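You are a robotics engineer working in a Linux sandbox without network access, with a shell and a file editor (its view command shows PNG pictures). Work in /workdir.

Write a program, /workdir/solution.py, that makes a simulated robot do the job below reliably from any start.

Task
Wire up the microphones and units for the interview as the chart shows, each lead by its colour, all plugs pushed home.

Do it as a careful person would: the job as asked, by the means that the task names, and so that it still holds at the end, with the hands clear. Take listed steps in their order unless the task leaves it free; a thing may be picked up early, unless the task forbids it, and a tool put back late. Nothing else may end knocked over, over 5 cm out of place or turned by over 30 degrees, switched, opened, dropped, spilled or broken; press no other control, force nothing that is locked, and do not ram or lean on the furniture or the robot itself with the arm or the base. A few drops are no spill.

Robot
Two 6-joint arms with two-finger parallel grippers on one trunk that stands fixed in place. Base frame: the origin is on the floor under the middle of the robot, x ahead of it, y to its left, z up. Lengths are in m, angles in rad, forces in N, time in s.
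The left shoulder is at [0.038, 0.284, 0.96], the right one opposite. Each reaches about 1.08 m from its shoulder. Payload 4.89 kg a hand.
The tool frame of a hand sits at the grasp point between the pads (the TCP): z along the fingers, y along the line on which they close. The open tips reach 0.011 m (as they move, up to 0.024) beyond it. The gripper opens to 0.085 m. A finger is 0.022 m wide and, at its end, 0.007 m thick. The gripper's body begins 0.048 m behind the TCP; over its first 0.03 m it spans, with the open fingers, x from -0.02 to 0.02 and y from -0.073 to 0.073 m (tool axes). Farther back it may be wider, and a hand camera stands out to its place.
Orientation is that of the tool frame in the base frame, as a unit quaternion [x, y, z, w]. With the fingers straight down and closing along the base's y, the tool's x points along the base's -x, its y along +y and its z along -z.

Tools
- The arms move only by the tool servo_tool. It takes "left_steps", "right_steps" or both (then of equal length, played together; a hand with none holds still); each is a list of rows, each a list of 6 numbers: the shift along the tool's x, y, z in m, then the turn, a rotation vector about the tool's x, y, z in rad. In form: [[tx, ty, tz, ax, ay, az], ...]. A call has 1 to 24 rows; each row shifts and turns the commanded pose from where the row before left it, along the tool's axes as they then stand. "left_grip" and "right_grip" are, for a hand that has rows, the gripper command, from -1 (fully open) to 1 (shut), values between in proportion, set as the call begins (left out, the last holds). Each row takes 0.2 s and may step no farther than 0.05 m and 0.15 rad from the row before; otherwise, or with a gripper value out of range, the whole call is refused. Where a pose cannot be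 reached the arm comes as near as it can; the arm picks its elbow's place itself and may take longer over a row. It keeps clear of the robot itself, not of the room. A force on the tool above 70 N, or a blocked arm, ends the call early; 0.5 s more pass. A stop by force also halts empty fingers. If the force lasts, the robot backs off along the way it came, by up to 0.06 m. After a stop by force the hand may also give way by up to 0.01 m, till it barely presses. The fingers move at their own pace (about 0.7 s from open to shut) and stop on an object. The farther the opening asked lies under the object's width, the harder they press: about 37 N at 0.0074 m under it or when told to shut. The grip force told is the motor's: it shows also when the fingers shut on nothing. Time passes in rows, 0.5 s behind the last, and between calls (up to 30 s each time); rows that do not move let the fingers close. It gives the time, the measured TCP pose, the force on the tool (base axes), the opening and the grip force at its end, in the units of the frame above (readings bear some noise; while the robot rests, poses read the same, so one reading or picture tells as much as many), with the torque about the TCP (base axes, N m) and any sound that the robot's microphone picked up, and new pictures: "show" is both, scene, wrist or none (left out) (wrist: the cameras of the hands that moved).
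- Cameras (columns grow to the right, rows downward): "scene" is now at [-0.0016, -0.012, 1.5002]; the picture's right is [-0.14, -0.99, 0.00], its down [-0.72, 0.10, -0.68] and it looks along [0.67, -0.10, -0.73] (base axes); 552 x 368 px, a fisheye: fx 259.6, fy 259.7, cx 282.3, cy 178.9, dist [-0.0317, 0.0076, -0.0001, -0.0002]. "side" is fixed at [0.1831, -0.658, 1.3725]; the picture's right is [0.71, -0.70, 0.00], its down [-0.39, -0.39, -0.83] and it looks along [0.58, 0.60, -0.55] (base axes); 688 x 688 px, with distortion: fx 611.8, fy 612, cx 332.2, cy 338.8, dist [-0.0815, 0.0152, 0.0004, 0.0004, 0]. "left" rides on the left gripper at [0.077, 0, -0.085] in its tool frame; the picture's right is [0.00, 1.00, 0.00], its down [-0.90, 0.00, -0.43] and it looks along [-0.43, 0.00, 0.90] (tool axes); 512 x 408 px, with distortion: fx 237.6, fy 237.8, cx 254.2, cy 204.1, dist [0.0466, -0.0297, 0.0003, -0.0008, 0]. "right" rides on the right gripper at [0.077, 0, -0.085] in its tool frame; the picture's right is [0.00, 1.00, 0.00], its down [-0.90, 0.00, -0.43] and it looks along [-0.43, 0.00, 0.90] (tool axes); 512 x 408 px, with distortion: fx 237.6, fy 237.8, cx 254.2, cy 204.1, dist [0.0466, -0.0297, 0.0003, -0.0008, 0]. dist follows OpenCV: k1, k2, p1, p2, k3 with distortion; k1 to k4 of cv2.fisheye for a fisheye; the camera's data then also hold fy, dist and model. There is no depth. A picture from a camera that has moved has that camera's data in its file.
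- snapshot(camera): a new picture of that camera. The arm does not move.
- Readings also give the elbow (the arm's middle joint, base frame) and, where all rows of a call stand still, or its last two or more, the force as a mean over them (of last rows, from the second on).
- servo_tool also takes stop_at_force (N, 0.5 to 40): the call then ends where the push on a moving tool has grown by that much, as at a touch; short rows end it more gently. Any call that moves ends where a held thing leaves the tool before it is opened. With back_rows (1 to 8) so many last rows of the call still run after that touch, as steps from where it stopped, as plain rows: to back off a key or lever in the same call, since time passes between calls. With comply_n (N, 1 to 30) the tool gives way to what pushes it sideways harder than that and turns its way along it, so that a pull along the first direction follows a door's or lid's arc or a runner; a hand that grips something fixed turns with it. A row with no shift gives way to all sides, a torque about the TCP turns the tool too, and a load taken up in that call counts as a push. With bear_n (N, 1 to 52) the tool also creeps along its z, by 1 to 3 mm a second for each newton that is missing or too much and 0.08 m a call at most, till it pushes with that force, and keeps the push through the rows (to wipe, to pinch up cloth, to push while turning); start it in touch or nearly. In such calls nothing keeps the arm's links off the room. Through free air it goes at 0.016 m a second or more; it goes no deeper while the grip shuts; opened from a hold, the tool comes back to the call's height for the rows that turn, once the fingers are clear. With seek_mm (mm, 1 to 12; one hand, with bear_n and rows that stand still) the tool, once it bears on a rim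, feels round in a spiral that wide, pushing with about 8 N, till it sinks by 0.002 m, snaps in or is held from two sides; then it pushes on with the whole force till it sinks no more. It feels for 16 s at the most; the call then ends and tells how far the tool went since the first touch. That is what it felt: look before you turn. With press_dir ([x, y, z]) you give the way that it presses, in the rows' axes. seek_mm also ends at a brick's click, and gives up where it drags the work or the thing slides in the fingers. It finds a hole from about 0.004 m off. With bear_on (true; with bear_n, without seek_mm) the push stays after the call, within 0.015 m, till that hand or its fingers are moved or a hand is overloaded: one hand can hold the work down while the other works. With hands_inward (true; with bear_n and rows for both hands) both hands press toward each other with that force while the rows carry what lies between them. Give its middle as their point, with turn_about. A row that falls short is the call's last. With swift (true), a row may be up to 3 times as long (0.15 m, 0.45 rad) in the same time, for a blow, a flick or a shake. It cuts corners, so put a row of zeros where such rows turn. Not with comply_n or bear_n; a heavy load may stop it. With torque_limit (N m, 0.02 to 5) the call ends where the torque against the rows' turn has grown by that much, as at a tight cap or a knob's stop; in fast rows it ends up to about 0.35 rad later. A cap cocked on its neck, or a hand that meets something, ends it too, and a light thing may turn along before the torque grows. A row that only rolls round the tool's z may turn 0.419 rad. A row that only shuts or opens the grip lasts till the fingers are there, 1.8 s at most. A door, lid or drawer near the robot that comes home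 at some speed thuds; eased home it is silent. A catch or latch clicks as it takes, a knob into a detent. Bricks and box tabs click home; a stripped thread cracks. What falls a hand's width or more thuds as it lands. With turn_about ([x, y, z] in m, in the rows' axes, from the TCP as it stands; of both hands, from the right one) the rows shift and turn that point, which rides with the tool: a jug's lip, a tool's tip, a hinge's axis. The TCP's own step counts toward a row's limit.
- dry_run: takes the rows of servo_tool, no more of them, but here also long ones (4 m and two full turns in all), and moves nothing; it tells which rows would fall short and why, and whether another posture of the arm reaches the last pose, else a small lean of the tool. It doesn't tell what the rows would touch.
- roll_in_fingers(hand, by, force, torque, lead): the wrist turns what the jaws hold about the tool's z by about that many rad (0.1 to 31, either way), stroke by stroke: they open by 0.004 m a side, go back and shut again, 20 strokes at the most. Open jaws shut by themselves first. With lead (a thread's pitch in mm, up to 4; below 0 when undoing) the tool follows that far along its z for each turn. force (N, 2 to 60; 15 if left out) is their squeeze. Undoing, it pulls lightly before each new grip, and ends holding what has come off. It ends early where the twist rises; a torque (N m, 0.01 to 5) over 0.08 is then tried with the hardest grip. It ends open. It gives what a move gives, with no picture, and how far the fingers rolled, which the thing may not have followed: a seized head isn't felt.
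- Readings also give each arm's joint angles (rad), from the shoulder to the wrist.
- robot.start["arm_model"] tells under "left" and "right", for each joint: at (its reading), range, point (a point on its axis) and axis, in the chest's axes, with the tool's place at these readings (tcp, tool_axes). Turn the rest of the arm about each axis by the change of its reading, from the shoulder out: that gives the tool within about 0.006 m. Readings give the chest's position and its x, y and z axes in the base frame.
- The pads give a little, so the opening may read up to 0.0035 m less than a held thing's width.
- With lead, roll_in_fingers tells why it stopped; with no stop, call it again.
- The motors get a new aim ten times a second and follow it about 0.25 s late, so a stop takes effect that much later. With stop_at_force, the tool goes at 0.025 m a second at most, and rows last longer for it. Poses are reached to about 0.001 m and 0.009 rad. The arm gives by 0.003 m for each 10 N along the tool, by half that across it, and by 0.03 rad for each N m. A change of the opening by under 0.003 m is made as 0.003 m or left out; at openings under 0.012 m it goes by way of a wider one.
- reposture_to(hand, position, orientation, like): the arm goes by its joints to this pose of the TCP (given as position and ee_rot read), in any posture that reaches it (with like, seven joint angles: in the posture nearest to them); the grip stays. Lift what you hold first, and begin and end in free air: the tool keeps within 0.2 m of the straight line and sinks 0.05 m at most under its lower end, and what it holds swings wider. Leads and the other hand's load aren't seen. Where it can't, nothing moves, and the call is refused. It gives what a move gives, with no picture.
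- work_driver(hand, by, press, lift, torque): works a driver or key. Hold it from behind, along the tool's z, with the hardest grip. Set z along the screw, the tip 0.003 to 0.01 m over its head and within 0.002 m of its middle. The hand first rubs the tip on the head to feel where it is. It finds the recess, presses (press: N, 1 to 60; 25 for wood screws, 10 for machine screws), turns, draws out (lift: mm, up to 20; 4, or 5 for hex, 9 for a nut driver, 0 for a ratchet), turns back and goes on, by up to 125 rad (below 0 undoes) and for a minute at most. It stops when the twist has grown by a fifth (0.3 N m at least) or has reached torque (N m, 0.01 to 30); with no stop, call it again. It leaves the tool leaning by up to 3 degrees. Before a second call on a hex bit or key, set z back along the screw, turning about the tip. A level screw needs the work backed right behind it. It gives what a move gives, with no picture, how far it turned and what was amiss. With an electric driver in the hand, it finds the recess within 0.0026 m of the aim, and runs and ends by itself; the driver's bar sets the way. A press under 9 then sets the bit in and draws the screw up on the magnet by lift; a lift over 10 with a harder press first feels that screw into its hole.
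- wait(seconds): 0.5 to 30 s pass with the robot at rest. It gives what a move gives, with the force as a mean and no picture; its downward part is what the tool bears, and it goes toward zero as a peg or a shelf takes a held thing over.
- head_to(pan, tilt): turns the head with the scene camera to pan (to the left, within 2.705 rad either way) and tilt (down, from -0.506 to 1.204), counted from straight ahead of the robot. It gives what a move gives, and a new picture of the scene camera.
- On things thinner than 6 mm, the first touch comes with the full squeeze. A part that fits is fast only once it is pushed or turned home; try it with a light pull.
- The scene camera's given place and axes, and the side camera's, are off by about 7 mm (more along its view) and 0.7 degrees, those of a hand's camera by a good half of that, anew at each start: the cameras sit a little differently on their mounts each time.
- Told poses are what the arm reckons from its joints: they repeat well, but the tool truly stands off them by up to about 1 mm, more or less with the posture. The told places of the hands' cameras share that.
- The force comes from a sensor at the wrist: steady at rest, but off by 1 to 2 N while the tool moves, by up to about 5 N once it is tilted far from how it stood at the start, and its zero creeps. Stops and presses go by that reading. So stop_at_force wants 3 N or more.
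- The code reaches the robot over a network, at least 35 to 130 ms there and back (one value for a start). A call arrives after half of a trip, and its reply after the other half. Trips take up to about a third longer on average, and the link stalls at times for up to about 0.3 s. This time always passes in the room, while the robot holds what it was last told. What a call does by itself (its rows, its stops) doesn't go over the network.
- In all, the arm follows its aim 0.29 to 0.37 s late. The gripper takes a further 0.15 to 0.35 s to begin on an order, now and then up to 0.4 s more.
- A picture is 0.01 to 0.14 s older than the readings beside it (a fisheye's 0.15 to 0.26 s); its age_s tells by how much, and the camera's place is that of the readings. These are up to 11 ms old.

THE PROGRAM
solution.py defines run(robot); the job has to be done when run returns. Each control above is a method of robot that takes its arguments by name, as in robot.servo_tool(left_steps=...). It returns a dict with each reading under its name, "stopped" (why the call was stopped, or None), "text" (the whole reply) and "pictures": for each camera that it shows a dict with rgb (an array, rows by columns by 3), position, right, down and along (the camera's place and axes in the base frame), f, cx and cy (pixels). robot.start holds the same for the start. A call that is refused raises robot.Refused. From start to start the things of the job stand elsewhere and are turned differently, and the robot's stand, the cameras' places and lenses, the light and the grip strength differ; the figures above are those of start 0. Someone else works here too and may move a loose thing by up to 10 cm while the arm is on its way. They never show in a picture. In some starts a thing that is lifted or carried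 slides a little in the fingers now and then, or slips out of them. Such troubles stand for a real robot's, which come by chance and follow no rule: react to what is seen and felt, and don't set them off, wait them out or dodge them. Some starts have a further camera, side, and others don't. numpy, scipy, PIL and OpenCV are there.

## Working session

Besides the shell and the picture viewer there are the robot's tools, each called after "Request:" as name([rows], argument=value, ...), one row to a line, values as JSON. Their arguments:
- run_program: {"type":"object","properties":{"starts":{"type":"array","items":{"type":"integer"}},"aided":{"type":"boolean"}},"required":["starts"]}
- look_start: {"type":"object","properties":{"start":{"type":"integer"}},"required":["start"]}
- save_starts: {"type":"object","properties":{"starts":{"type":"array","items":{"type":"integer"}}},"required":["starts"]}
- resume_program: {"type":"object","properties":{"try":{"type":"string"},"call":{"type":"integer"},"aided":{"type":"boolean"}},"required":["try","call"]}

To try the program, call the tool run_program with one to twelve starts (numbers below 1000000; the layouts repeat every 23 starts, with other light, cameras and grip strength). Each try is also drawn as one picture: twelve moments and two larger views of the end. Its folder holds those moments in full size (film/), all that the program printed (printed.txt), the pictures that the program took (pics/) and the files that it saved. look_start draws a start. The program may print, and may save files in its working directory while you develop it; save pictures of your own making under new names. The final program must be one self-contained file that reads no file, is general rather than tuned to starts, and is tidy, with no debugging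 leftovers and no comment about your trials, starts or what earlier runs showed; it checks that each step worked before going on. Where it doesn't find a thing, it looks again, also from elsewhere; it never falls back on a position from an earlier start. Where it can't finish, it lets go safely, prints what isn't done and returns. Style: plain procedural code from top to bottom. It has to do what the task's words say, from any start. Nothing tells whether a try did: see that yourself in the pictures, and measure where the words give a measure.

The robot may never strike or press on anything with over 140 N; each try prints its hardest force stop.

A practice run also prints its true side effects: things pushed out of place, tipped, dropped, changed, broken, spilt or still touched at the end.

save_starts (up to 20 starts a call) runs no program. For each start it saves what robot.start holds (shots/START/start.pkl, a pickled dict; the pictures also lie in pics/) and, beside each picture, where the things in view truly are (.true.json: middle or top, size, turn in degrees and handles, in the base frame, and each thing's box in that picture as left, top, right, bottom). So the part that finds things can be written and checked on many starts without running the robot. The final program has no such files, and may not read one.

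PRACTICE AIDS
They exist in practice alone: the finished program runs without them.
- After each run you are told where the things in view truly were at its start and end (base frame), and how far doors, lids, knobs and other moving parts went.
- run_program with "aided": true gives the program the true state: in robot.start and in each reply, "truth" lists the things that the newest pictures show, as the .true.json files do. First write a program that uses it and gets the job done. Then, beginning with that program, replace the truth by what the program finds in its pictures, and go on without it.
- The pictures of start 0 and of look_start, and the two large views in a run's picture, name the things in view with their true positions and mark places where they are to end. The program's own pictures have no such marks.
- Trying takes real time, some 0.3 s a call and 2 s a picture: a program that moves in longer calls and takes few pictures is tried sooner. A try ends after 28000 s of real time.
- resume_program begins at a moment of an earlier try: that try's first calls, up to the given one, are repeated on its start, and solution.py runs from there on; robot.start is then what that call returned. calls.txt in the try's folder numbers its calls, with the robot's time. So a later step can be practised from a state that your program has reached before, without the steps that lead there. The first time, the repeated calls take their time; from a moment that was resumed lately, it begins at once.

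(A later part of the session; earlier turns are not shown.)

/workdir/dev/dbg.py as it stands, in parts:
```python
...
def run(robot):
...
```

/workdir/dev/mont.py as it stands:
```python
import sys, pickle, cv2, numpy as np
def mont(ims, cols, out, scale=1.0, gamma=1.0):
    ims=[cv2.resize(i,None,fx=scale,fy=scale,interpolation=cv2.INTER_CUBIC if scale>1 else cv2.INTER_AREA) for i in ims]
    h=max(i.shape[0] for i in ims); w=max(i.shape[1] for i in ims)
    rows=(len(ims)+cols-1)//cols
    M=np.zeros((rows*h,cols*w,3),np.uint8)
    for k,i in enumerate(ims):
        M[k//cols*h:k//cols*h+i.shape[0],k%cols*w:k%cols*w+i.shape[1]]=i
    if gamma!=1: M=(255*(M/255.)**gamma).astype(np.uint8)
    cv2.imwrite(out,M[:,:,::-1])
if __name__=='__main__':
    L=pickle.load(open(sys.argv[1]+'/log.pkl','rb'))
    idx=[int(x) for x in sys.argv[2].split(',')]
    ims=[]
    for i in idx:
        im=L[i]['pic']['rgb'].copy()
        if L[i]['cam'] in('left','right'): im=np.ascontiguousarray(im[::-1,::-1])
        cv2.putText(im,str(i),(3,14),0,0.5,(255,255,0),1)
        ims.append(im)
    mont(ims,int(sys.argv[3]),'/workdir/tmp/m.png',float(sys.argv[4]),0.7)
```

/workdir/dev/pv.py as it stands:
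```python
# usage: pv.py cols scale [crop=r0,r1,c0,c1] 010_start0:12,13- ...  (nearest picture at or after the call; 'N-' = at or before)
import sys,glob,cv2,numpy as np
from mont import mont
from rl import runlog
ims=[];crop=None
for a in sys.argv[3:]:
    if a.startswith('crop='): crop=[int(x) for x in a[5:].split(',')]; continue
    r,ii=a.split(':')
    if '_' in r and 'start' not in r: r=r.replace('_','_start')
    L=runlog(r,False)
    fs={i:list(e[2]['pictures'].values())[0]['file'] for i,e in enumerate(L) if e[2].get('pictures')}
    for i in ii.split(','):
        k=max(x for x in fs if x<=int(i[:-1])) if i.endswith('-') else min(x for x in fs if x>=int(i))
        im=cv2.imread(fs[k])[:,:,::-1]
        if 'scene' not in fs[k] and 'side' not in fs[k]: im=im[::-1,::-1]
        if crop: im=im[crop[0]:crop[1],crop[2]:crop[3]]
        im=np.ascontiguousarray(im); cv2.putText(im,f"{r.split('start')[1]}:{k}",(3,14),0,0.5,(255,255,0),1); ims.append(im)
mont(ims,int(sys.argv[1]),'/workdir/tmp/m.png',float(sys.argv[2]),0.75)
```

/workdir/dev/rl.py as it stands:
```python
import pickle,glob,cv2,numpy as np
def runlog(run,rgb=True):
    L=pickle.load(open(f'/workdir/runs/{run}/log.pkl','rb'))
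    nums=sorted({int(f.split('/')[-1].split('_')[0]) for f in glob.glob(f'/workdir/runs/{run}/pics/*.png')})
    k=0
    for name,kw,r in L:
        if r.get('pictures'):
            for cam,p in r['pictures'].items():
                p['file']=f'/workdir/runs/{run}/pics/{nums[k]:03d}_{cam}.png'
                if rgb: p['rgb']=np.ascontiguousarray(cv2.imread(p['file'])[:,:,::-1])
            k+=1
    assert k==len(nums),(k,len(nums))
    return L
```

View /workdir/tmp/m.png

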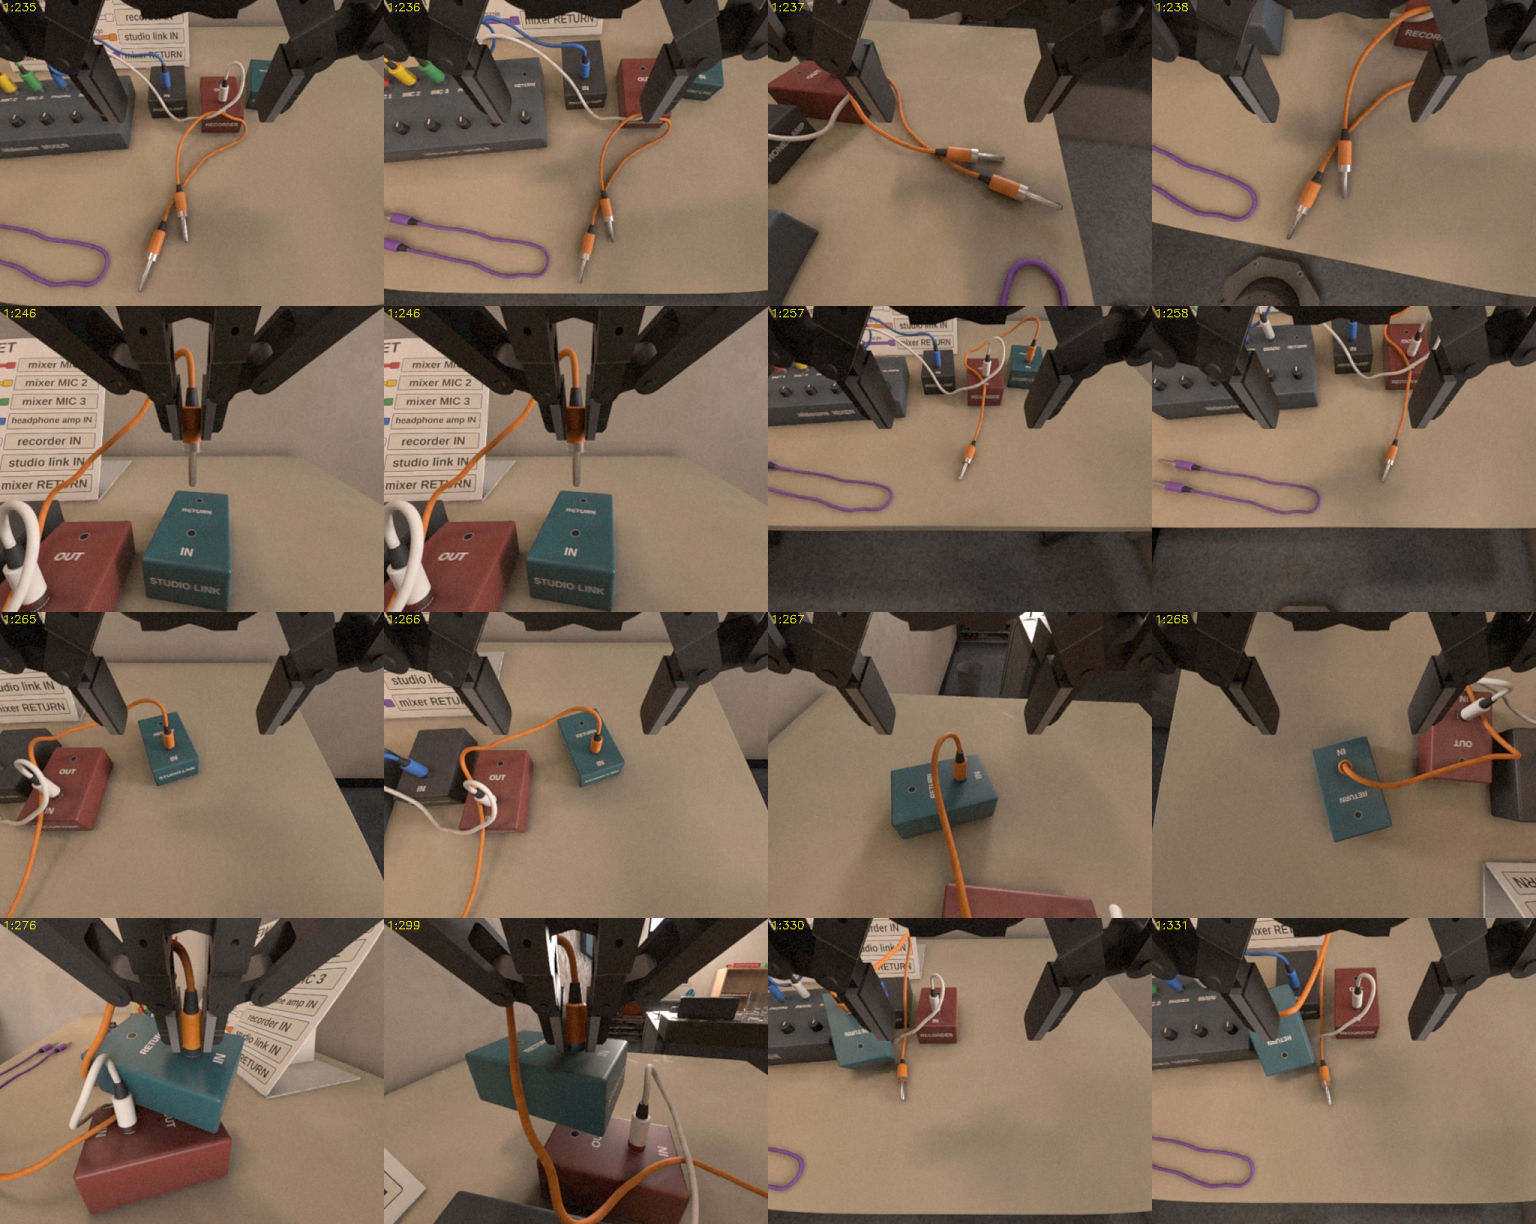

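```bash
cd /workdir && cat src/s4_plugs.py src/s2_camera.py
```

```text
# ---------------------------------------------------------------- plugs

def table_height(hand):
    return top_height(hand) - BOX_HEIGHT


def search(score, start, spread, rounds=10, tries=160):
    """Maximise a score that takes many parameter rows at once, by narrowing a random cloud."""
    best, cloud = np.array(start, float), np.diag(np.asarray(spread, float))
    middle, top = best, -np.inf
    for _ in range(rounds):
        rows = middle + world["random"].standard_normal((tries, len(cloud))) @ cloud
        rows[0], rows[1] = best, middle
        values = score(rows)
        order = np.argsort(-values)[:tries // 8]
        best, top = rows[order[0]], float(values[order[0]])
        cloud = (rows[order] - middle) / np.sqrt(len(order))
        middle = rows[order].mean(0)
    return best, top


def plug_pixels(view, shoulders, directions, spots):
    """Pixels of spots (along the axis, across the view, toward the camera) on many plug poses."""
    across = unit(np.cross(directions, shoulders - camera(view)[0]))
    facing = np.cross(directions, across)
    return project(view, shoulders[:, None] + spots @ np.stack([directions, across, facing], 1))


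def skin(alongs, radius, angles):
    return np.array([[t, radius * np.sin(a), radius * np.cos(a)] for t in alongs for a in angles])


def colour_score(views, colour, kind, shoulders, directions):
    """How well plug poses agree with the colours in the views: near 1 for a clear plug."""
    radius, barrel = PLUGS[kind]["radius"], PLUGS[kind]["barrel"]
    stations, tail = np.linspace(-barrel + 0.002, -RING - 0.002, 5), -barrel - CONE
    parts = [(colour, 1.0, skin(stations, radius, (-0.85, 0, 0.85))),
             (colour, -0.7, skin(stations, radius + 0.002, (-np.pi / 2, np.pi / 2))),
             (colour, -0.1 if colour == "white" else -0.35, skin((-RING + 0.002, -0.002), radius, (-0.8, 0, 0.8))),
             (colour, -0.3, skin((tail + 0.002, tail + 0.005), radius - 0.001, (-np.pi / 2, np.pi / 2))),
             ("black", 0.4, skin((tail + 0.002, tail + 0.005, tail + 0.008), 0.0035, (-0.4, 0.4))),
             (colour, 0.15, skin((tail - 0.002, tail - 0.005), CORD_RADIUS, (0,)))]
    spots = np.concatenate([part[2] for part in parts])
    weights = np.concatenate([np.full(len(part[2]), part[1] / len(part[2])) for part in parts]) / 1.4
    black = np.concatenate([np.full(len(part[2]), part[0] == "black") for part in parts])
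    total, seen = 0, 0
    for view in views:
        pixels = plug_pixels(view, shoulders, directions, spots)
        free = sample(view["free"], pixels)
        values = np.where(black, sample(colour_map(view, "black"), pixels), sample(colour_map(view, colour), pixels))
        total, seen = total + (values * free) @ weights, seen + free.mean(1)
    return total / np.maximum(seen, min(len(views), 1.3))


def plug_outline(kind):
    """Edges of a plug: for each, its spots, the way across it, and its weight."""
    radius, barrel, nose, nose_radius = PLUGS[kind].values()
    edges = []
    for t0, t1, r0, r1, weight in ((0.004, nose - 0.002, nose_radius, nose_radius, 0.7),
                                   (-0.012, -0.001, radius, radius, 1.0), (0.001 - barrel, -0.014, radius, radius, 1.0),
                                   (0.001 - barrel - CONE, -0.004 - barrel, 0.0033, 0.0043, 0.5)):
        for side in (-1, 1):
            edges.append((np.linspace([t0, side * r0, 0], [t1, side * r1, 0], 8), [0, 1, 0], weight))
    for t, r, weight in ((nose, nose_radius, 1.5), (0, radius, 0.7), (-RING, radius, 1.0), (-barrel, radius, 1.0),
                         (-barrel - CONE, 0.003, 1.0)):
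        edges.append((skin((t,), r, np.linspace(-0.9, 0.9, 8)), [1, 0, 0], weight))
    return edges


def edge_score(views, kind, shoulders, directions):
    """How much contrast lies along the edges of plug poses, whatever its colour: from 0 to 1."""
    edges = plug_outline(kind)
    spots = np.concatenate([e[0] + side * 0.0005 * np.array(e[1]) for side in (-1, 1) for e in edges])
    weights = np.array([e[2] for e in edges]) / sum(e[2] for e in edges)
    total = 0
    for view in views:
        if "shades" not in view:
            view["shades"] = np.log(cv2.GaussianBlur(view["rgb"].astype(np.float32), (0, 0), 0.7) + 15)
        pixels = plug_pixels(view, shoulders, directions, spots)
        shades = sample(view["shades"], pixels).reshape(len(shoulders), 2, len(edges), 8, 3)
        change = shades[:, 0] - shades[:, 1]
        change *= sample(view["free"], pixels).reshape(len(shoulders), 2, len(edges), 8, 1).min(1)
        contrast = np.linalg.norm(change.reshape(len(shoulders), len(edges), 2, 4, 3).mean(3), axis=-1)
        total = total + (contrast / (contrast + 0.25)).mean(-1) @ weights
    return total / len(views)


def fit_plug(views, colour, kind, shoulder, direction):
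    """Settle a plug's pose on the views; one that lies flat on the table or on a box is told as such."""
    radius, hand = PLUGS[kind]["radius"], views[0]["hand"]

    def poses(rows):
        directions = heading(rows[:, 3], rows[:, 4])
        return rows[:, :3] + MIDDLE * directions, directions

    def rough(rows):
        return colour_score(views, colour, kind, *poses(rows))

    def fine(rows):
        return rough(rows) + edge_score(views, kind, *poses(rows))

    start = np.r_[shoulder - MIDDLE * direction, yaw_of(direction), -np.arcsin(direction[2])]
    spread = np.array([0.003, 0.003, 0.003, 0.15, 0.2])
    best = search(rough, start, spread, rounds=7)[0]
    best, value = search(fine, best, spread * 0.4)
    floor = min((table_height(hand), top_height(hand)), key=lambda z: abs(z + radius - best[2]))
    sight = best[:3] - camera(views[-1])[0]
    level = np.r_[best[:3] + sight * (floor + radius - best[2]) / sight[2], best[3], 0]
    level, level_value = search(fine, level, [0.001, 0.001, 0, 0.04, 0], rounds=7)
    flat = level_value > value - 0.03
    row = (level if flat else best)[None]
    (shoulder,), (direction,) = poses(row)
    return {"colour": colour, "kind": kind, "shoulder": shoulder, "direction": direction, "flat": flat,
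            "score": float(rough(row)[0])}


def rays(view, pixels):
    lens = np.array([[view["focal"][0], 0, view["centre"][0]], [0, view["focal"][1], view["centre"][1]], [0, 0, 1]])
    flat = cv2.undistortPoints(np.array(pixels, float).reshape(-1, 1, 2), lens, view["dist"]).reshape(-1, 2)
    return np.c_[flat, np.ones(len(flat))] @ camera(view)[1].T


def barrel_middle(plug):
    return plug["shoulder"] - plug["direction"] * MIDDLE


def socket_point(hand, socket):
    box, label = socket
    return on_box(world["boxes"][box], SOCKETS[box][label], top_height(hand))


def seated_plugs(hand):
    return [{"colour": colour, "kind": kind, "shoulder": socket_point(hand, socket), "direction": -UP}
            for colour, kind, _, sockets in CHART for socket in sockets if socket in world["seated"]]


def find_plugs(views, colour, kind, most=2):
    """The loose plugs of a colour that the views show, the clearest first."""
    radius, hand = PLUGS[kind]["radius"], views[0]["hand"]
    taken = [barrel_middle(plug) for plug in seated_plugs(hand) if plug["colour"] == colour]
    yaws, dips, heights = (a.ravel() for a in np.meshgrid(
        np.radians(np.arange(0, 360, 12)), (0, 0.6, 1.2, -0.5), table_height(hand) + radius + np.arange(8) * 0.0088))
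    guesses = []
    for view in views:
        place = camera(view)[0]
        size = radius * view["focal"][0] / (place[2] - table_height(hand))
        share = colour_map(view, colour) * view["free"]
        blobs = cv2.GaussianBlur(share, (0, 0), 0.8 * size) - 0.7 * cv2.GaussianBlur(share, (0, 0), 2.5 * size)
        for _ in range(8):
            _, strength, _, pixel = cv2.minMaxLoc(blobs)
            if strength < 0.15:
                break
            cv2.circle(blobs, pixel, int(2 * size), 0, -1)
            ray = rays(view, pixel)[0]
            directions = heading(yaws, dips)
            shoulders = place + np.outer((heights - place[2]) / ray[2], ray) + MIDDLE * directions
            values = colour_score(views, colour, kind, shoulders, directions)
            values -= 0.05 * (dips != 0) + 0.05 * (heights > heights.min())
            if ray[2] < -0.2:
                guesses.append((values.max(), shoulders[values.argmax()], directions[values.argmax()]))
    plugs, tried = [], []
    for value, shoulder, direction in sorted(guesses, key=lambda guess: -guess[0]):
        spot = shoulder - direction * MIDDLE
        if value < 0.25 or len(tried) >= most + 3:
            break
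        if any(np.linalg.norm(spot - other) < 0.011 for other in tried + taken):
            continue
        tried.append(spot)
        plug = fit_plug(views, colour, kind, shoulder, direction)
        if plug["score"] > 0.62 and all(np.linalg.norm(barrel_middle(plug) - other) > 0.011 for other in taken):
            plugs.append(plug)
    distinct = []
    for plug in sorted(plugs, key=lambda plug: -plug["score"] - 0.03 * plug["flat"]):
        sights = [unit([barrel_middle(p) - camera(view)[0] for p in [plug] + distinct]) for view in views]
        if all(np.linalg.norm(sight[1:] - sight[0], axis=-1).min(initial=1) > 3 * radius for sight in sights):
            distinct.append(plug)
    return distinct[:most]



def trace_cord(views, plug, steps=14, stride=0.008):
    """Points along the cord behind a plug, as far as the views show it."""
    lowest = table_height(views[0]["hand"]) + CORD_RADIUS
    tail = plug["shoulder"] - plug["direction"] * (PLUGS[plug["kind"]]["barrel"] + CONE)
    paths, ways, totals, shown = tail[None, None], -plug["direction"][None], np.zeros(1), np.ones((1, 1))
    for _ in range(steps):
        parent = np.arange(3000) % len(paths)
        points = paths[parent, -1] + stride * unit(ways[parent] + 0.25 * world["random"].standard_normal((3000, 3)))
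        points[:, 2] = np.maximum(points[:, 2], lowest)
        onward = unit(points - paths[parent, -1])
        total, seen = 0, 0
        for view in views:
            pixels = project(view, np.stack([points, points - onward * stride / 2], 1))
            free = sample(view["free"], pixels)
            share = sample(cv2.GaussianBlur(colour_map(view, plug["colour"]), (0, 0), 1.0), pixels)
            total, seen = total + (share * free).mean(1), seen + free.mean(1)
        values = total / np.maximum(seen, 2)
        scores = totals[parent] + values - 0.4 * np.linalg.norm(onward - ways[parent], axis=-1) ** 2
        order = np.argsort(-scores)
        _, firsts = np.unique(np.round(points[order] / 0.001), axis=0, return_index=True)
        keep = order[np.sort(firsts)[:150]]
        paths = np.concatenate([paths[parent[keep]], points[keep, None]], 1)
        ways, totals, shown = onward[keep], scores[keep], np.c_[shown[parent[keep]], values[keep]]
    lost = np.convolve(shown[0], np.ones(3) / 3, "same") < 0.3
    return paths[0, :lost.argmax()] if lost.any() else paths[0]


def moved_in_hand(held, changes):
    """A held plug after it slid along itself, toward the camera, tipped in the pads and shifted sideways."""
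    shoulder, direction = held
    above = np.array([direction[2], 0, -direction[0]])
    along, up, tip, side = np.asarray(changes).T[..., None]
    tipped = np.cos(tip) * direction + np.sin(tip) * above
    return shoulder + (along - GRIP) * direction + up * above + side * [0, 1, 0] + GRIP * tipped, tipped


def marks_score(view, kind, shoulders, directions):
    """How sharply the cross edges and the tip of a plug that is close to the camera show at these poses."""
    radius, barrel, nose, nose_radius = PLUGS[kind].values()
    if "roots" not in view:
        view["roots"] = np.sqrt(cv2.GaussianBlur(view["rgb"].astype(np.float32), (0, 0), 0.6) + 5)

    def change(spots, way=(0.0005, 0, 0)):
        ahead, behind = (sample(view["roots"], plug_pixels(view, shoulders, directions, spots + side * np.array(way)))
                         for side in (1, -1))
        return (ahead - behind).mean(1)

    def arc(along, size, width=0.8):
        return skin((along,), size, np.linspace(-width, width, 7))

    def strength(changes):
        return np.linalg.norm(changes, axis=-1)

    if kind == "mic":
        tip, ring = arc(nose - 0.0006, nose_radius, 0.6), arc(0.0002 - RING, radius)
    else:
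        tip = np.array([[nose + 0.0012 - 250 * y * y, y, 0] for y in np.linspace(-0.0016, 0.0016, 7)])
        ring = arc(-0.0005 - RING, radius)
    end = change(tip)
    beside = [change(tip * [1, 0.4, 1] + [0, side * (1.3 * nose_radius + 0.0015), 0]) for side in (-1, 1)]
    parts = [(1.0, -change(arc(-barrel - CONE, CORD_RADIUS, 0.7)).sum(-1) / 1.5),
             (0.5, change(arc(-barrel, radius)).sum(-1) / 1.5),
             (0.3, -change(arc(0.0015 - barrel, radius)).sum(-1) / 1.5),
             (1.0, strength(change(ring))),
             (1.2, np.minimum(strength(end), (strength(end - beside[0]) + strength(end - beside[1])) / 2))]
    for side in (-1, 1):
        for start, stop, size in ((0.003, nose - 0.003, nose_radius), (-0.008, -0.001, radius)):
            flank = np.linspace([start, side * size, 0], [stop, side * size, 0], 7)
            parts.append((0.25, strength(change(flank, (0, 0.0005, 0)))))
    return sum(weight * np.maximum(value, 0) / (np.abs(value) + 3) for weight, value in parts) / 2.5


def measure_held(views, kind, held):
    """How the plug now sits in the fingers, given how it was thought to; None if it is not seen there."""
    def score(changes):
        shoulders, directions = moved_in_hand(held, changes)
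        fit = np.mean([marks_score(view, kind, view["tool"][0] + shoulders @ view["tool"][1].T,
                                   directions @ view["tool"][1].T) for view in views], 0)
        return fit - 0.02 * np.log1p((changes / [0.003, 0.0012, 0.09, 0.001]) ** 2).sum(1)

    spreads = (0.001, 0.0005, 0.03, 0.0003), (0.003, 0.001, 0.1, 0.0005), (0.007, 0.002, 0.15, 0.0005)
    changes, value = max((search(score, np.zeros(4), spread, 9, 300) for spread in spreads), key=lambda fit: fit[1])
    note("in hand", np.round(changes * [1000, 1000, 57.3, 1000], 1), round(value, 2))  # DEV
    return moved_in_hand(held, changes) if value > 0.45 else None

# ---------------------------------------------------------------- pictures

# Hue and its half width in degrees, and the saturation over which a pixel comes to count.
HUES = {"red": (-3, 18, 0.2, 0.55), "orange": (-54, 12, 0.25, 0.65), "yellow": (-85, 10, 0.3, 0.8),
        "green": (-152, 16, 0.2, 0.6), "blue": (128, 11, 0.4, 0.65), "purple": (69, 14, 0.25, 0.6),
        "teal": (157, 12, 0.25, 0.42), "slate": (128, 14, 0.15, 0.26)}


def make_view(hand, picture):
    """A hand camera's picture with its place, its lens and the pixels that the hand leaves free."""
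    u, _, vt = np.linalg.svd(np.c_[picture["right"], picture["down"], picture["along"]])
    view = {"hand": hand, "rgb": picture["rgb"], "place": np.array(picture["position"], float),
            "axes": u @ vt, "dist": np.array(picture["dist"], float), "tool": measured_pose(hand),
            "focal": np.array([picture["f"], picture["fy"]]), "centre": np.array([picture["cx"], picture["cy"]])}
    p, R = view["tool"]
    free = np.ones(view["rgb"].shape[:2], np.uint8)
    for piece in gripper_pieces(finger_gap(hand))[:-3]:
        corners = project(view, p + piece @ R.T)
        cv2.fillConvexPoly(free, cv2.convexHull(np.round(corners).astype(np.int32)), 0)
    margin = 5 if hand in world["mount"] else 25
    view["free"] = cv2.erode(free, np.ones((margin, margin), np.uint8), borderValue=0).astype(np.float32)
    return view


def camera(view, mount=None):
    """Where the camera truly is: its told place, corrected by the shift and turn of its mount."""
    if mount is None:
        mount = world["mount"].get(view["hand"], np.zeros(6))
    return view["place"] + view["axes"] @ mount[:3], view["axes"] @ turn(mount[3:])


def project(view, points, mount=None):
    place, axes = camera(view, mount)
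    q = (np.asarray(points) - place) @ axes
    depth = np.maximum(q[..., 2], 1e-3)
    x, y = np.clip(q[..., 0] / depth, -1.6, 1.6), np.clip(q[..., 1] / depth, -1.6, 1.6)
    k1, k2, p1, p2, k3 = view["dist"][:5]
    r2 = np.minimum(x * x + y * y, 2.3)
    gain = 1 + r2 * (k1 + r2 * (k2 + r2 * k3))
    return np.stack([x * gain + 2 * p1 * x * y + p2 * (r2 + 2 * x * x),
                     y * gain + p1 * (r2 + 2 * y * y) + 2 * p2 * x * y], -1) * view["focal"] + view["centre"]


def sample(image, pixels):
    """The image's values at an array of pixels; zero outside."""
    flat = pixels.reshape(-1, pixels.shape[-2], 2).astype(np.float32)
    values = cv2.remap(image, flat[..., 0], flat[..., 1], cv2.INTER_LINEAR)
    return values.reshape(pixels.shape[:-1] + image.shape[2:])


def level_grid(xs, ys, z, cell):
    """Points of a level plane, laid out as seen from the robot: far side on top, left side left."""
    x, y = np.meshgrid(np.arange(xs[1], xs[0], -cell), np.arange(ys[1], ys[0], -cell), indexing="ij")
    return np.stack([x, y, np.full(x.shape, z)], -1)


def learn_table_colour(view):
    pixels = project(view, level_grid((0.63, 0.80), (-0.5, 0.5), 0.74, 0.004))
    seen = sample(view["rgb"], pixels)[sample(view["free"], pixels) > 0.99].astype(float)
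    bright = seen[:, 1] > np.percentile(seen[:, 1], 35)
    world["table colour"][view["hand"]] = np.median(seen[bright], axis=0)


def tones(view):
    """Per pixel and relative to the table, in logarithms: hue, saturation, brightest and darkest channel."""
    if "tones" not in view:
        rgb = cv2.GaussianBlur(view["rgb"].astype(np.float32), (0, 0), 0.6)
        log = np.log(rgb / world["table colour"][view["hand"]].astype(np.float32) + 0.04)
        red, blue = log[..., 0] - log[..., 1], log[..., 2] - log[..., 1]
        view["tones"] = {"hue": np.degrees(np.arctan2(blue, red)), "saturation": np.hypot(red, blue),
                         "blue": blue, "high": log.max(-1), "low": log.min(-1)}
    return view["tones"]


def colour_map(view, colour):
    """How much each pixel looks like the colour, from 0 to 1."""
    if colour not in view:
        t = tones(view)
        if colour == "black":
            share = ramp(t["high"], -0.35, -0.85) * ramp(t["saturation"], 0.6, 0.4)
        elif colour == "white":
            share = (ramp(t["high"] + 3 * np.minimum(t["blue"], 0.15), 0.15, 0.6) * ramp(t["blue"], 0.0, 0.08)
                     * ramp(t["saturation"], 0.4, 0.3))
        else:
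            hue, width, low, high = HUES[colour]
            off = np.abs((t["hue"] - hue + 180) % 360 - 180)
            share = ramp(off, width + 8, width) * ramp(t["saturation"], low, high) * ramp(t["high"], -1.7, -1.3)
        view[colour] = share.astype(np.float32)
    return view[colour]


def ramp(value, low, high):
    return np.clip((value - low) / (high - low), 0, 1)
```

```bash
cd /workdir && python3 dev/pv.py 4 0.75 011_22:212,214,215,266,267,268,279,280,288,289,369,370 011_20:161,162,191,194; cat src/s3_boxes.py
```

```text
# ---------------------------------------------------------------- boxes, sockets and calibration

BOX_COLOURS = {"mixer": "slate", "recorder": "red", "link": "teal"}
LABEL_SIZES = {"IN": (0.007, 0.010), "OUT": (0.007, 0.021), "PHONES": (0.006, 0.033), "RETURN": (0.006, 0.033)}
LABEL_AHEAD = 0.021


def socket_radius(box, label):
    return 0.0085 if box in MICROPHONES or label.startswith("MIC") else 0.0036


def top_height(hand):
    return world["top"].get(hand, 0.74 + BOX_HEIGHT)


def box_features(view):
    """Channels to match boxes on: dark body, bright fine print, and each box colour."""
    if "features" not in view:
        low = tones(view)["low"]
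        plain = cv2.morphologyEx(low, cv2.MORPH_OPEN, np.ones((9, 9), np.uint8))
        body = ramp(plain, -0.3, -0.7)
        marks = ramp(low - plain, 0.1, 0.7) * ramp(plain, -0.3, -0.5) * ramp(tones(view)["saturation"], 0.6, 0.45)
        view["features"] = [body, marks] + [colour_map(view, colour) for colour in BOX_COLOURS.values()]
    return view["features"]


def box_patterns(box, cell):
    """What the box's top looks like from above: weights for its outline and inside, and its print."""
    hx, hy = half_size(box)
    x, y = level_grid((-hx - 0.008, hx + 0.008), (-hy - 0.008, hy + 0.008), 0, cell).transpose(2, 0, 1)[:2]
    inside = ((np.abs(x) < hx) & (np.abs(y) < hy)).astype(np.float32)
    around = (1 - inside) * (x > -hx)
    marks = np.zeros_like(inside)
    for label, (sx, sy) in SOCKETS[box].items():
        high, wide = LABEL_SIZES.get(label, (0.007, 0.026))
        marks[(np.abs(x - sx + LABEL_AHEAD) < high / 2) & (np.abs(y - sy) < wide / 2)] = 1
        marks[np.abs(np.hypot(x - sx, y - sy) - socket_radius(box, label)) < 0.0007] = 0.5
    marks = cv2.GaussianBlur(marks, (0, 0), 0.001 / cell)
    core = inside * (np.abs(x) < hx - 0.004) * (np.abs(y) < hy - 0.004)
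    marks = (marks - marks[core > 0].mean()) * core
    return inside / inside.sum(), (around / around.sum()).astype(np.float32), core, marks / np.linalg.norm(marks)


def box_candidates(views, box, centre, reach, yaws, count=1, cell=0.0015):
    """The best places (score, x, y, yaw) for a box within reach = (x, y) of the centre."""
    span = np.hypot(*half_size(box)) + 0.01 + np.asarray(reach)
    grid = level_grid((centre[0] - span[0], centre[0] + span[0]), (centre[1] - span[1], centre[1] + span[1]), 0, cell)
    total, seen = 0, 0
    for view in views:
        pixels = project(view, grid + top_height(view["hand"]) * UP)
        free = sample(view["free"], pixels)[..., None]
        total, seen = total + free * np.dstack([sample(f, pixels) for f in box_features(view)]), seen + free
    body, marks, *colours = (total / np.maximum(seen, 0.5)).transpose(2, 0, 1).astype(np.float32)
    seen = np.minimum(seen[..., 0], 1)
    colours = dict(zip(BOX_COLOURS, colours))
    tint = colours.pop(box) if box in BOX_COLOURS else body - colours["recorder"] - colours["link"]
    marks = cv2.GaussianBlur(marks, (0, 0), 0.001 / cell)
    patterns = box_patterns(box, cell)
    rows, columns = patterns[0].shape
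    size = int(np.hypot(rows, columns)) | 1
    scores = []
    for yaw in yaws:
        warp = cv2.getRotationMatrix2D((columns / 2, rows / 2), np.degrees(yaw), 1)
        warp[:, 2] += [size // 2 - columns / 2, size // 2 - rows / 2]
        inside, around, core, printed = (cv2.warpAffine(p, warp, (size, size)) for p in patterns)
        outline = cv2.filter2D(body, -1, inside) + cv2.filter2D(seen - body, -1, around)
        spread = cv2.filter2D(marks ** 2, -1, core) - cv2.filter2D(marks, -1, core) ** 2 / core.sum()
        fit = cv2.filter2D(marks, -1, printed) / np.sqrt(np.maximum(spread, 0) + 0.5)
        scores.append(0.25 * outline + 0.25 * cv2.filter2D(tint, -1, inside) + 0.5 * fit)
    best, which = np.max(scores, 0), np.argmax(scores, 0)
    best[(np.abs(grid[..., :2] - centre[:2]) > reach).any(-1)] = -1
    found = []
    for _ in range(count):
        i = np.unravel_index(best.argmax(), best.shape)
        found.append((float(best[i]), grid[i][0], grid[i][1], yaws[which[i]]))
        best[np.linalg.norm(grid - grid[i], axis=-1) < 0.06] = -1
    return found


def peak(scores):
    """The place of an array's maximum, to a fraction of a cell; None if it lies on the border."""
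    i, j = np.unravel_index(scores.argmax(), scores.shape)
    if not (0 < i < scores.shape[0] - 1 and 0 < j < scores.shape[1] - 1):
        return None
    lines = scores[i - 1:i + 2, j], scores[i, j - 1:j + 2]
    return np.array([i, j]) + [0.5 * (a - c) / min(a + c - 2 * b, -1e-9) for a, b, c in lines]


def match_print(views, mount, z):
    """Follow patches of the mixer's labels from view to view: their points and (point, view, pixel) rows."""
    cell, place = 0.0005, world["boxes"]["mixer"]
    local = level_grid((-0.015, 0.056), (-0.16, 0.16), 0, cell)[..., :2]
    plans, frees = [], []
    for view in views:
        pixels = project(view, on_box(place, local, z), mount)
        low = sample(tones(view)["low"], pixels)
        plans.append(cv2.GaussianBlur(low, (0, 0), 1.0) - cv2.GaussianBlur(low, (0, 0), 8))
        frees.append(cv2.blur(sample(view["free"], pixels), (29, 25)) > 0.99)
    points, rows, far = [], [], 26 if not mount.any() else 6
    for x, y in MIXER_SOCKETS.values():
        for side in (-0.007, 0.007):
            i, j = np.round((local[0, 0] - [x - LABEL_AHEAD, y + side]) / cell).astype(int)
            first = next((k for k in range(len(views)) if frees[k][i, j]), None)
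            matches = []
            for k, plan in enumerate(plans if first is not None else []):
                scores = cv2.matchTemplate(plan[i - 16 - far:i + 17 + far, j - 16 - far:j + 17 + far],
                                           plans[first][i - 16:i + 17, j - 16:j + 17], cv2.TM_CCOEFF_NORMED)
                at = peak(scores)
                if at is not None and scores.max() > 0.8 and frees[k][i + int(at[0]) - far, j + int(at[1]) - far]:
                    spot = on_box(place, local[i, j] - (at - far) * cell, z)
                    matches.append((len(points), k, *project(views[k], spot, mount)))
            if len(matches) >= 3:
                rows += matches
                points.append(on_box(place, local[i, j], z))
    return np.array(points), np.array(rows)


def calibrate(hand, views):
    """Find the camera's mount and the height of the box tops from views of the mixer's labels."""
    mount, z = np.zeros(6), top_height(hand)
    for _ in range(3):
        points, rows = match_print(views, mount, z)
        if len(points) < 6 or len(rows) < 28:
            return False
        index, seen_in = rows[:, 0].astype(int), rows[:, 1].astype(int)

        def errors(v):
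            spots = np.c_[v[7:].reshape(-1, 2), np.full(len(points), v[6])]
            off = [project(view, spots[index[seen_in == k]], v[:6]) - rows[seen_in == k, 2:]
                   for k, view in enumerate(views)]
            return np.r_[np.concatenate(off).ravel(), v[:3] * 20, v[3:6] * 10]

        fit = least_squares(errors, np.r_[mount, z, points[:, :2].ravel()], loss="soft_l1", f_scale=0.4, x_scale=0.001)
        mount, z = fit.x[:6], fit.x[6]
    note("calibration", hand, mount * 1000, z, len(points), len(rows), np.median(np.abs(fit.fun)))  # DEV
    if np.median(np.abs(fit.fun)) > 0.4:
        return False
    world["mount"][hand], world["top"][hand] = mount, z
    return True


def locate_socket(view, socket, reach=0.007):
    """The middle of a socket near where it is expected, by its round rim and its label: (point, clearness)."""
    box, label = socket
    cell, radius = 0.00025, socket_radius(box, label)
    place, (x, y), z = world["boxes"][box], SOCKETS[box][label], top_height(view["hand"])
    half = int((radius + 0.003) / cell)
    span = reach + (half + 0.5) * cell
    grid = on_box(place, level_grid((x - span, x + span), (y - span, y + span), 0, cell)[..., :2], z)
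    plan = sample(np.log(view["rgb"].astype(np.float32).mean(-1) + 15), project(view, grid))
    distance = np.hypot(*np.mgrid[-half:half + 1, -half:half + 1]) * cell - radius
    rim = np.exp(-(distance / 0.0006) ** 2 / 2)
    near = (np.abs(distance) < 0.0028).astype(np.float32)
    patterns = []
    for pattern in (near, near * np.tanh(distance / 0.0006), near * rim):
        for earlier in patterns:
            pattern = pattern - earlier * (pattern * earlier).sum()
        patterns.append((pattern / np.linalg.norm(pattern)).astype(np.float32))
    level, step, ridge = (cv2.matchTemplate(plan, pattern, cv2.TM_CCORR) for pattern in patterns)
    spread = np.maximum(cv2.matchTemplate(plan ** 2, near, cv2.TM_CCORR) - level ** 2, 1e-6)
    round_part = step ** 2 + np.maximum(ridge, 0) ** 2
    at = peak(round_part / np.sqrt(spread))
    if at is None:
        return None, 0.0
    i, j = np.round(at).astype(int)
    point = grid[0, 0] + (at[0] + half) * (grid[1, 0] - grid[0, 0]) + (at[1] + half) * (grid[0, 1] - grid[0, 0])
    return point, float(round_part[i, j] / spread[i, j])
```

View /workdir/tmp/m.png

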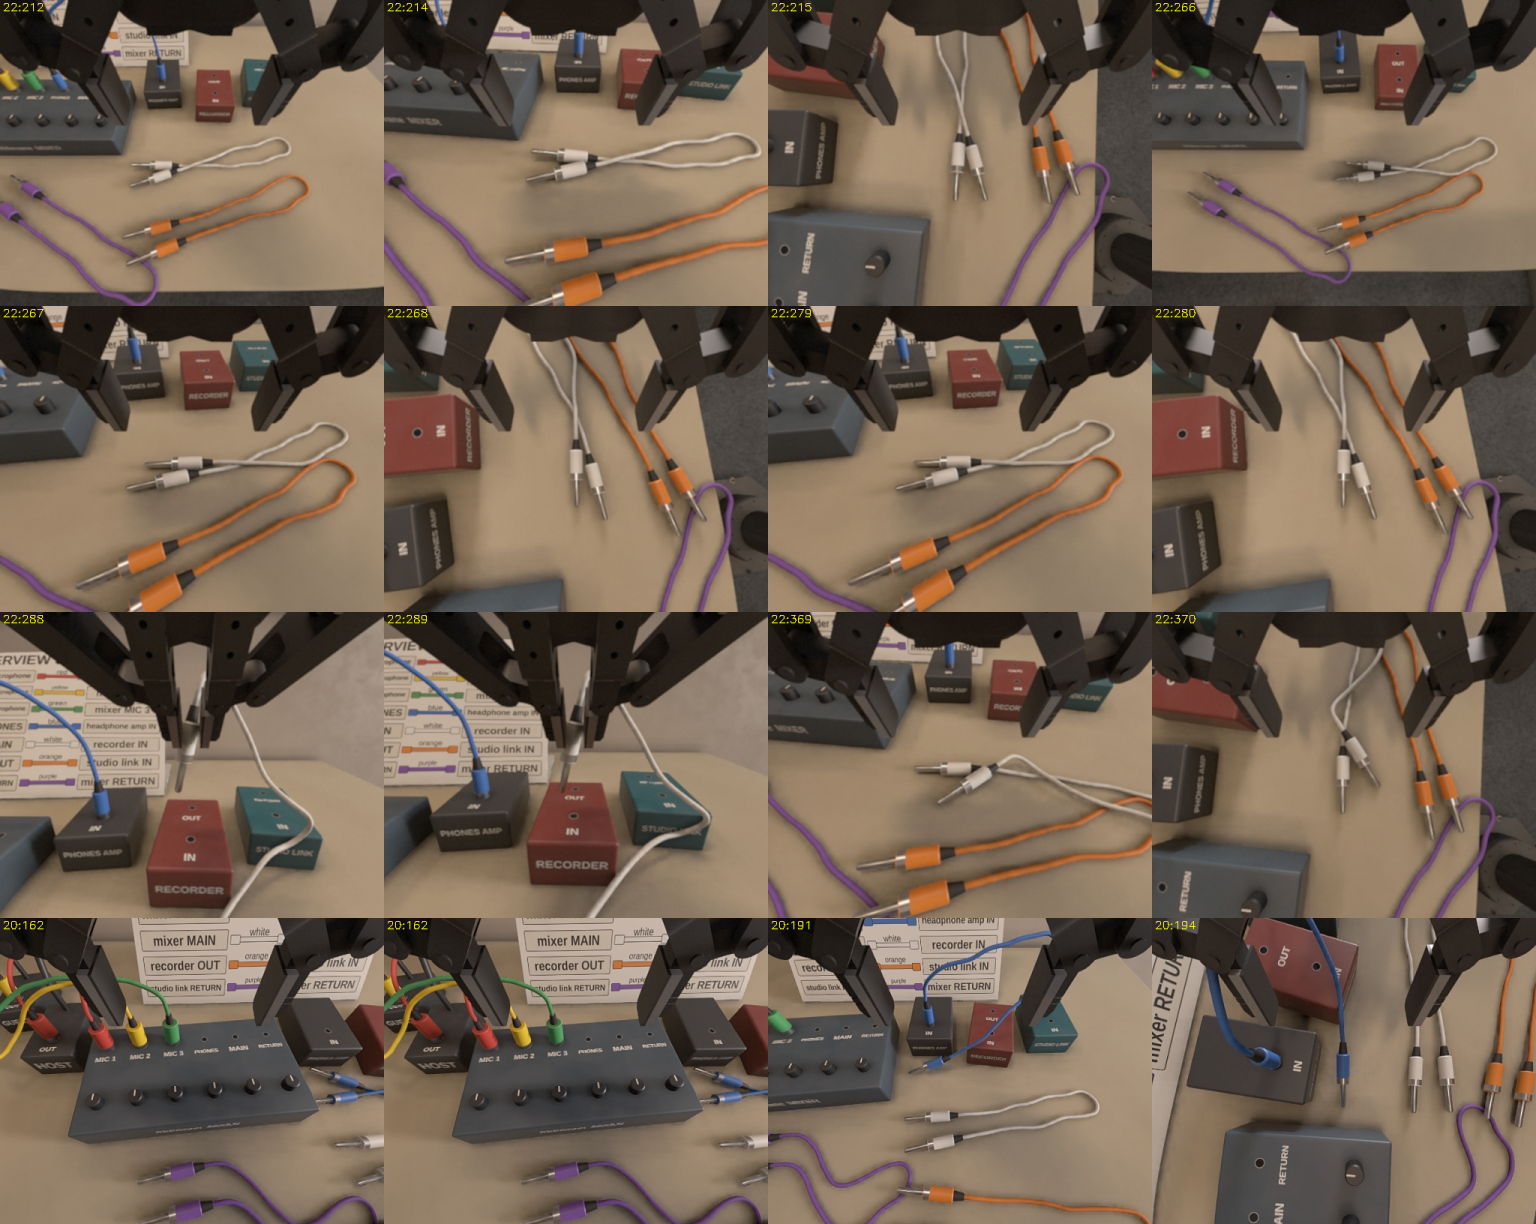

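```bash
cd /workdir && cat dev/off.py; ls shots | head -30; ls shots/0 shots/0/pics; python3 - <<'EOF'
import re
a=[]
for s in (0,1,2,3,5,7,8,9,14,16,20,22):
    for l in open(f'/workdir/runs/011_start{s}/notes.txt'):
        if '--- blue' in l:
            a.append(f"011_{s}:{int(re.match(r'.(\d+)',l).group(1))+2}"); break
print(' '.join(a))
import subprocess
subprocess.run(['python3','dev/pv.py','3','1.3','crop=90,400,90,500']+a)
EOF
```

```text
import pickle,glob,sys,os,time
for f in sorted(glob.glob('/workdir/src/s[0-9]*.py')): exec(compile(open(f).read(),f,'exec'))
np.set_printoptions(precision=3,suppress=True,linewidth=170)
SURVEY=[1,2,4,8,10,11,12,14,16,17,20,22]
def load(n,mount=True):
    L=pickle.load(open(f'/workdir/runs/008_start{n}/log.pkl','rb'))
    world.clear(); world.update({'mount':{},'table colour':{},'top':{},'boxes':{},"seated":set(),"misses":[],"touches":{"left":[],"right":[]},'random':np.random.default_rng(0)})
    f=f'/workdir/tmp/cal{n}.pkl'
    if mount and os.path.exists(f): world.update(pickle.load(open(f,'rb')))
    V=[]
    for e in L:
        world['reading']=e['r']; V.append(make_view(e['cam'],e['pic']))
    learn_table_colour(V[0]); learn_table_colour(V[1])
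    return L,V
def mont(ims, cols, scale=1.0, gamma=0.75, out='/workdir/tmp/m.png'):
    ims=[(np.clip(i,0,1)*255).astype(np.uint8) if i.dtype!=np.uint8 else i for i in ims]
    ims=[np.dstack([i]*3) if i.ndim==2 else i for i in ims]
    ims=[cv2.resize(i,None,fx=scale,fy=scale,interpolation=cv2.INTER_CUBIC if scale>1 else cv2.INTER_AREA) for i in ims]
    h=max(i.shape[0] for i in ims); w=max(i.shape[1] for i in ims)
    rows=(len(ims)+cols-1)//cols
    M=np.zeros((rows*h,cols*w,3),np.uint8)
    for k,i in enumerate(ims):
        M[k//cols*h:k//cols*h+i.shape[0],k%cols*w:k%cols*w+i.shape[1]]=i
    M=(255*(M/255.)**gamma).astype(np.uint8)
    cv2.imwrite(out,M[:,:,::-1])
def up(im): return np.ascontiguousarray(im[::-1,::-1])
def note(*a): print(*a)
exec(open("/workdir/dev/dbg.py").read().split("def show")[1].split("_make_view = ")[0].join(["def show",""]))
def draw_box(im,v,name,place,col=(0,255,0)):
    hx,hy=half_size(name); z=top_height(v['hand'])
    c=project(v,on_box(place,[[hx,hy],[hx,-hy],[-hx,-hy],[-hx,hy]],z))
    cv2.polylines(im,[np.round(c*16).astype(np.int32)],True,col,1,cv2.LINE_AA,4)
    for l,s in SOCKETS[name].items():
        q=project(v,on_box(place,s,z)); cv2.circle(im,tuple(np.round(q*16).astype(int)),20,col,-1,cv2.LINE_AA,4)
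def draw_plug(im,v,p,col=(0,255,0),k=1):
    for e in plug_outline(p['kind']):
        q=(plug_pixels(v,p['shoulder'][None],p['direction'][None],e[0])[0]+0.5)*k-0.5
        cv2.polylines(im,[np.round(q*16).astype(np.int32)],False,col,1,cv2.LINE_AA,4)
0
1
10
11
12
13
14
15
16
17
18
19
2
20
21
22
23
24
25
3
4
5
6
7
8
9
shots/0:
pics
start.pkl

shots/0/pics:
000_left.json
000_left.png
000_left.true.json
000_right.json
000_right.png
000_right.true.json
000_scene.json
000_scene.png
000_scene.true.json
000_side.json
000_side.png
000_side.true.json
011_0:140 011_1:148 011_2:160 011_3:173 011_5:168 011_7:151 011_8:147 011_9:154 011_14:155 011_16:149 011_20:170 011_22:169
```

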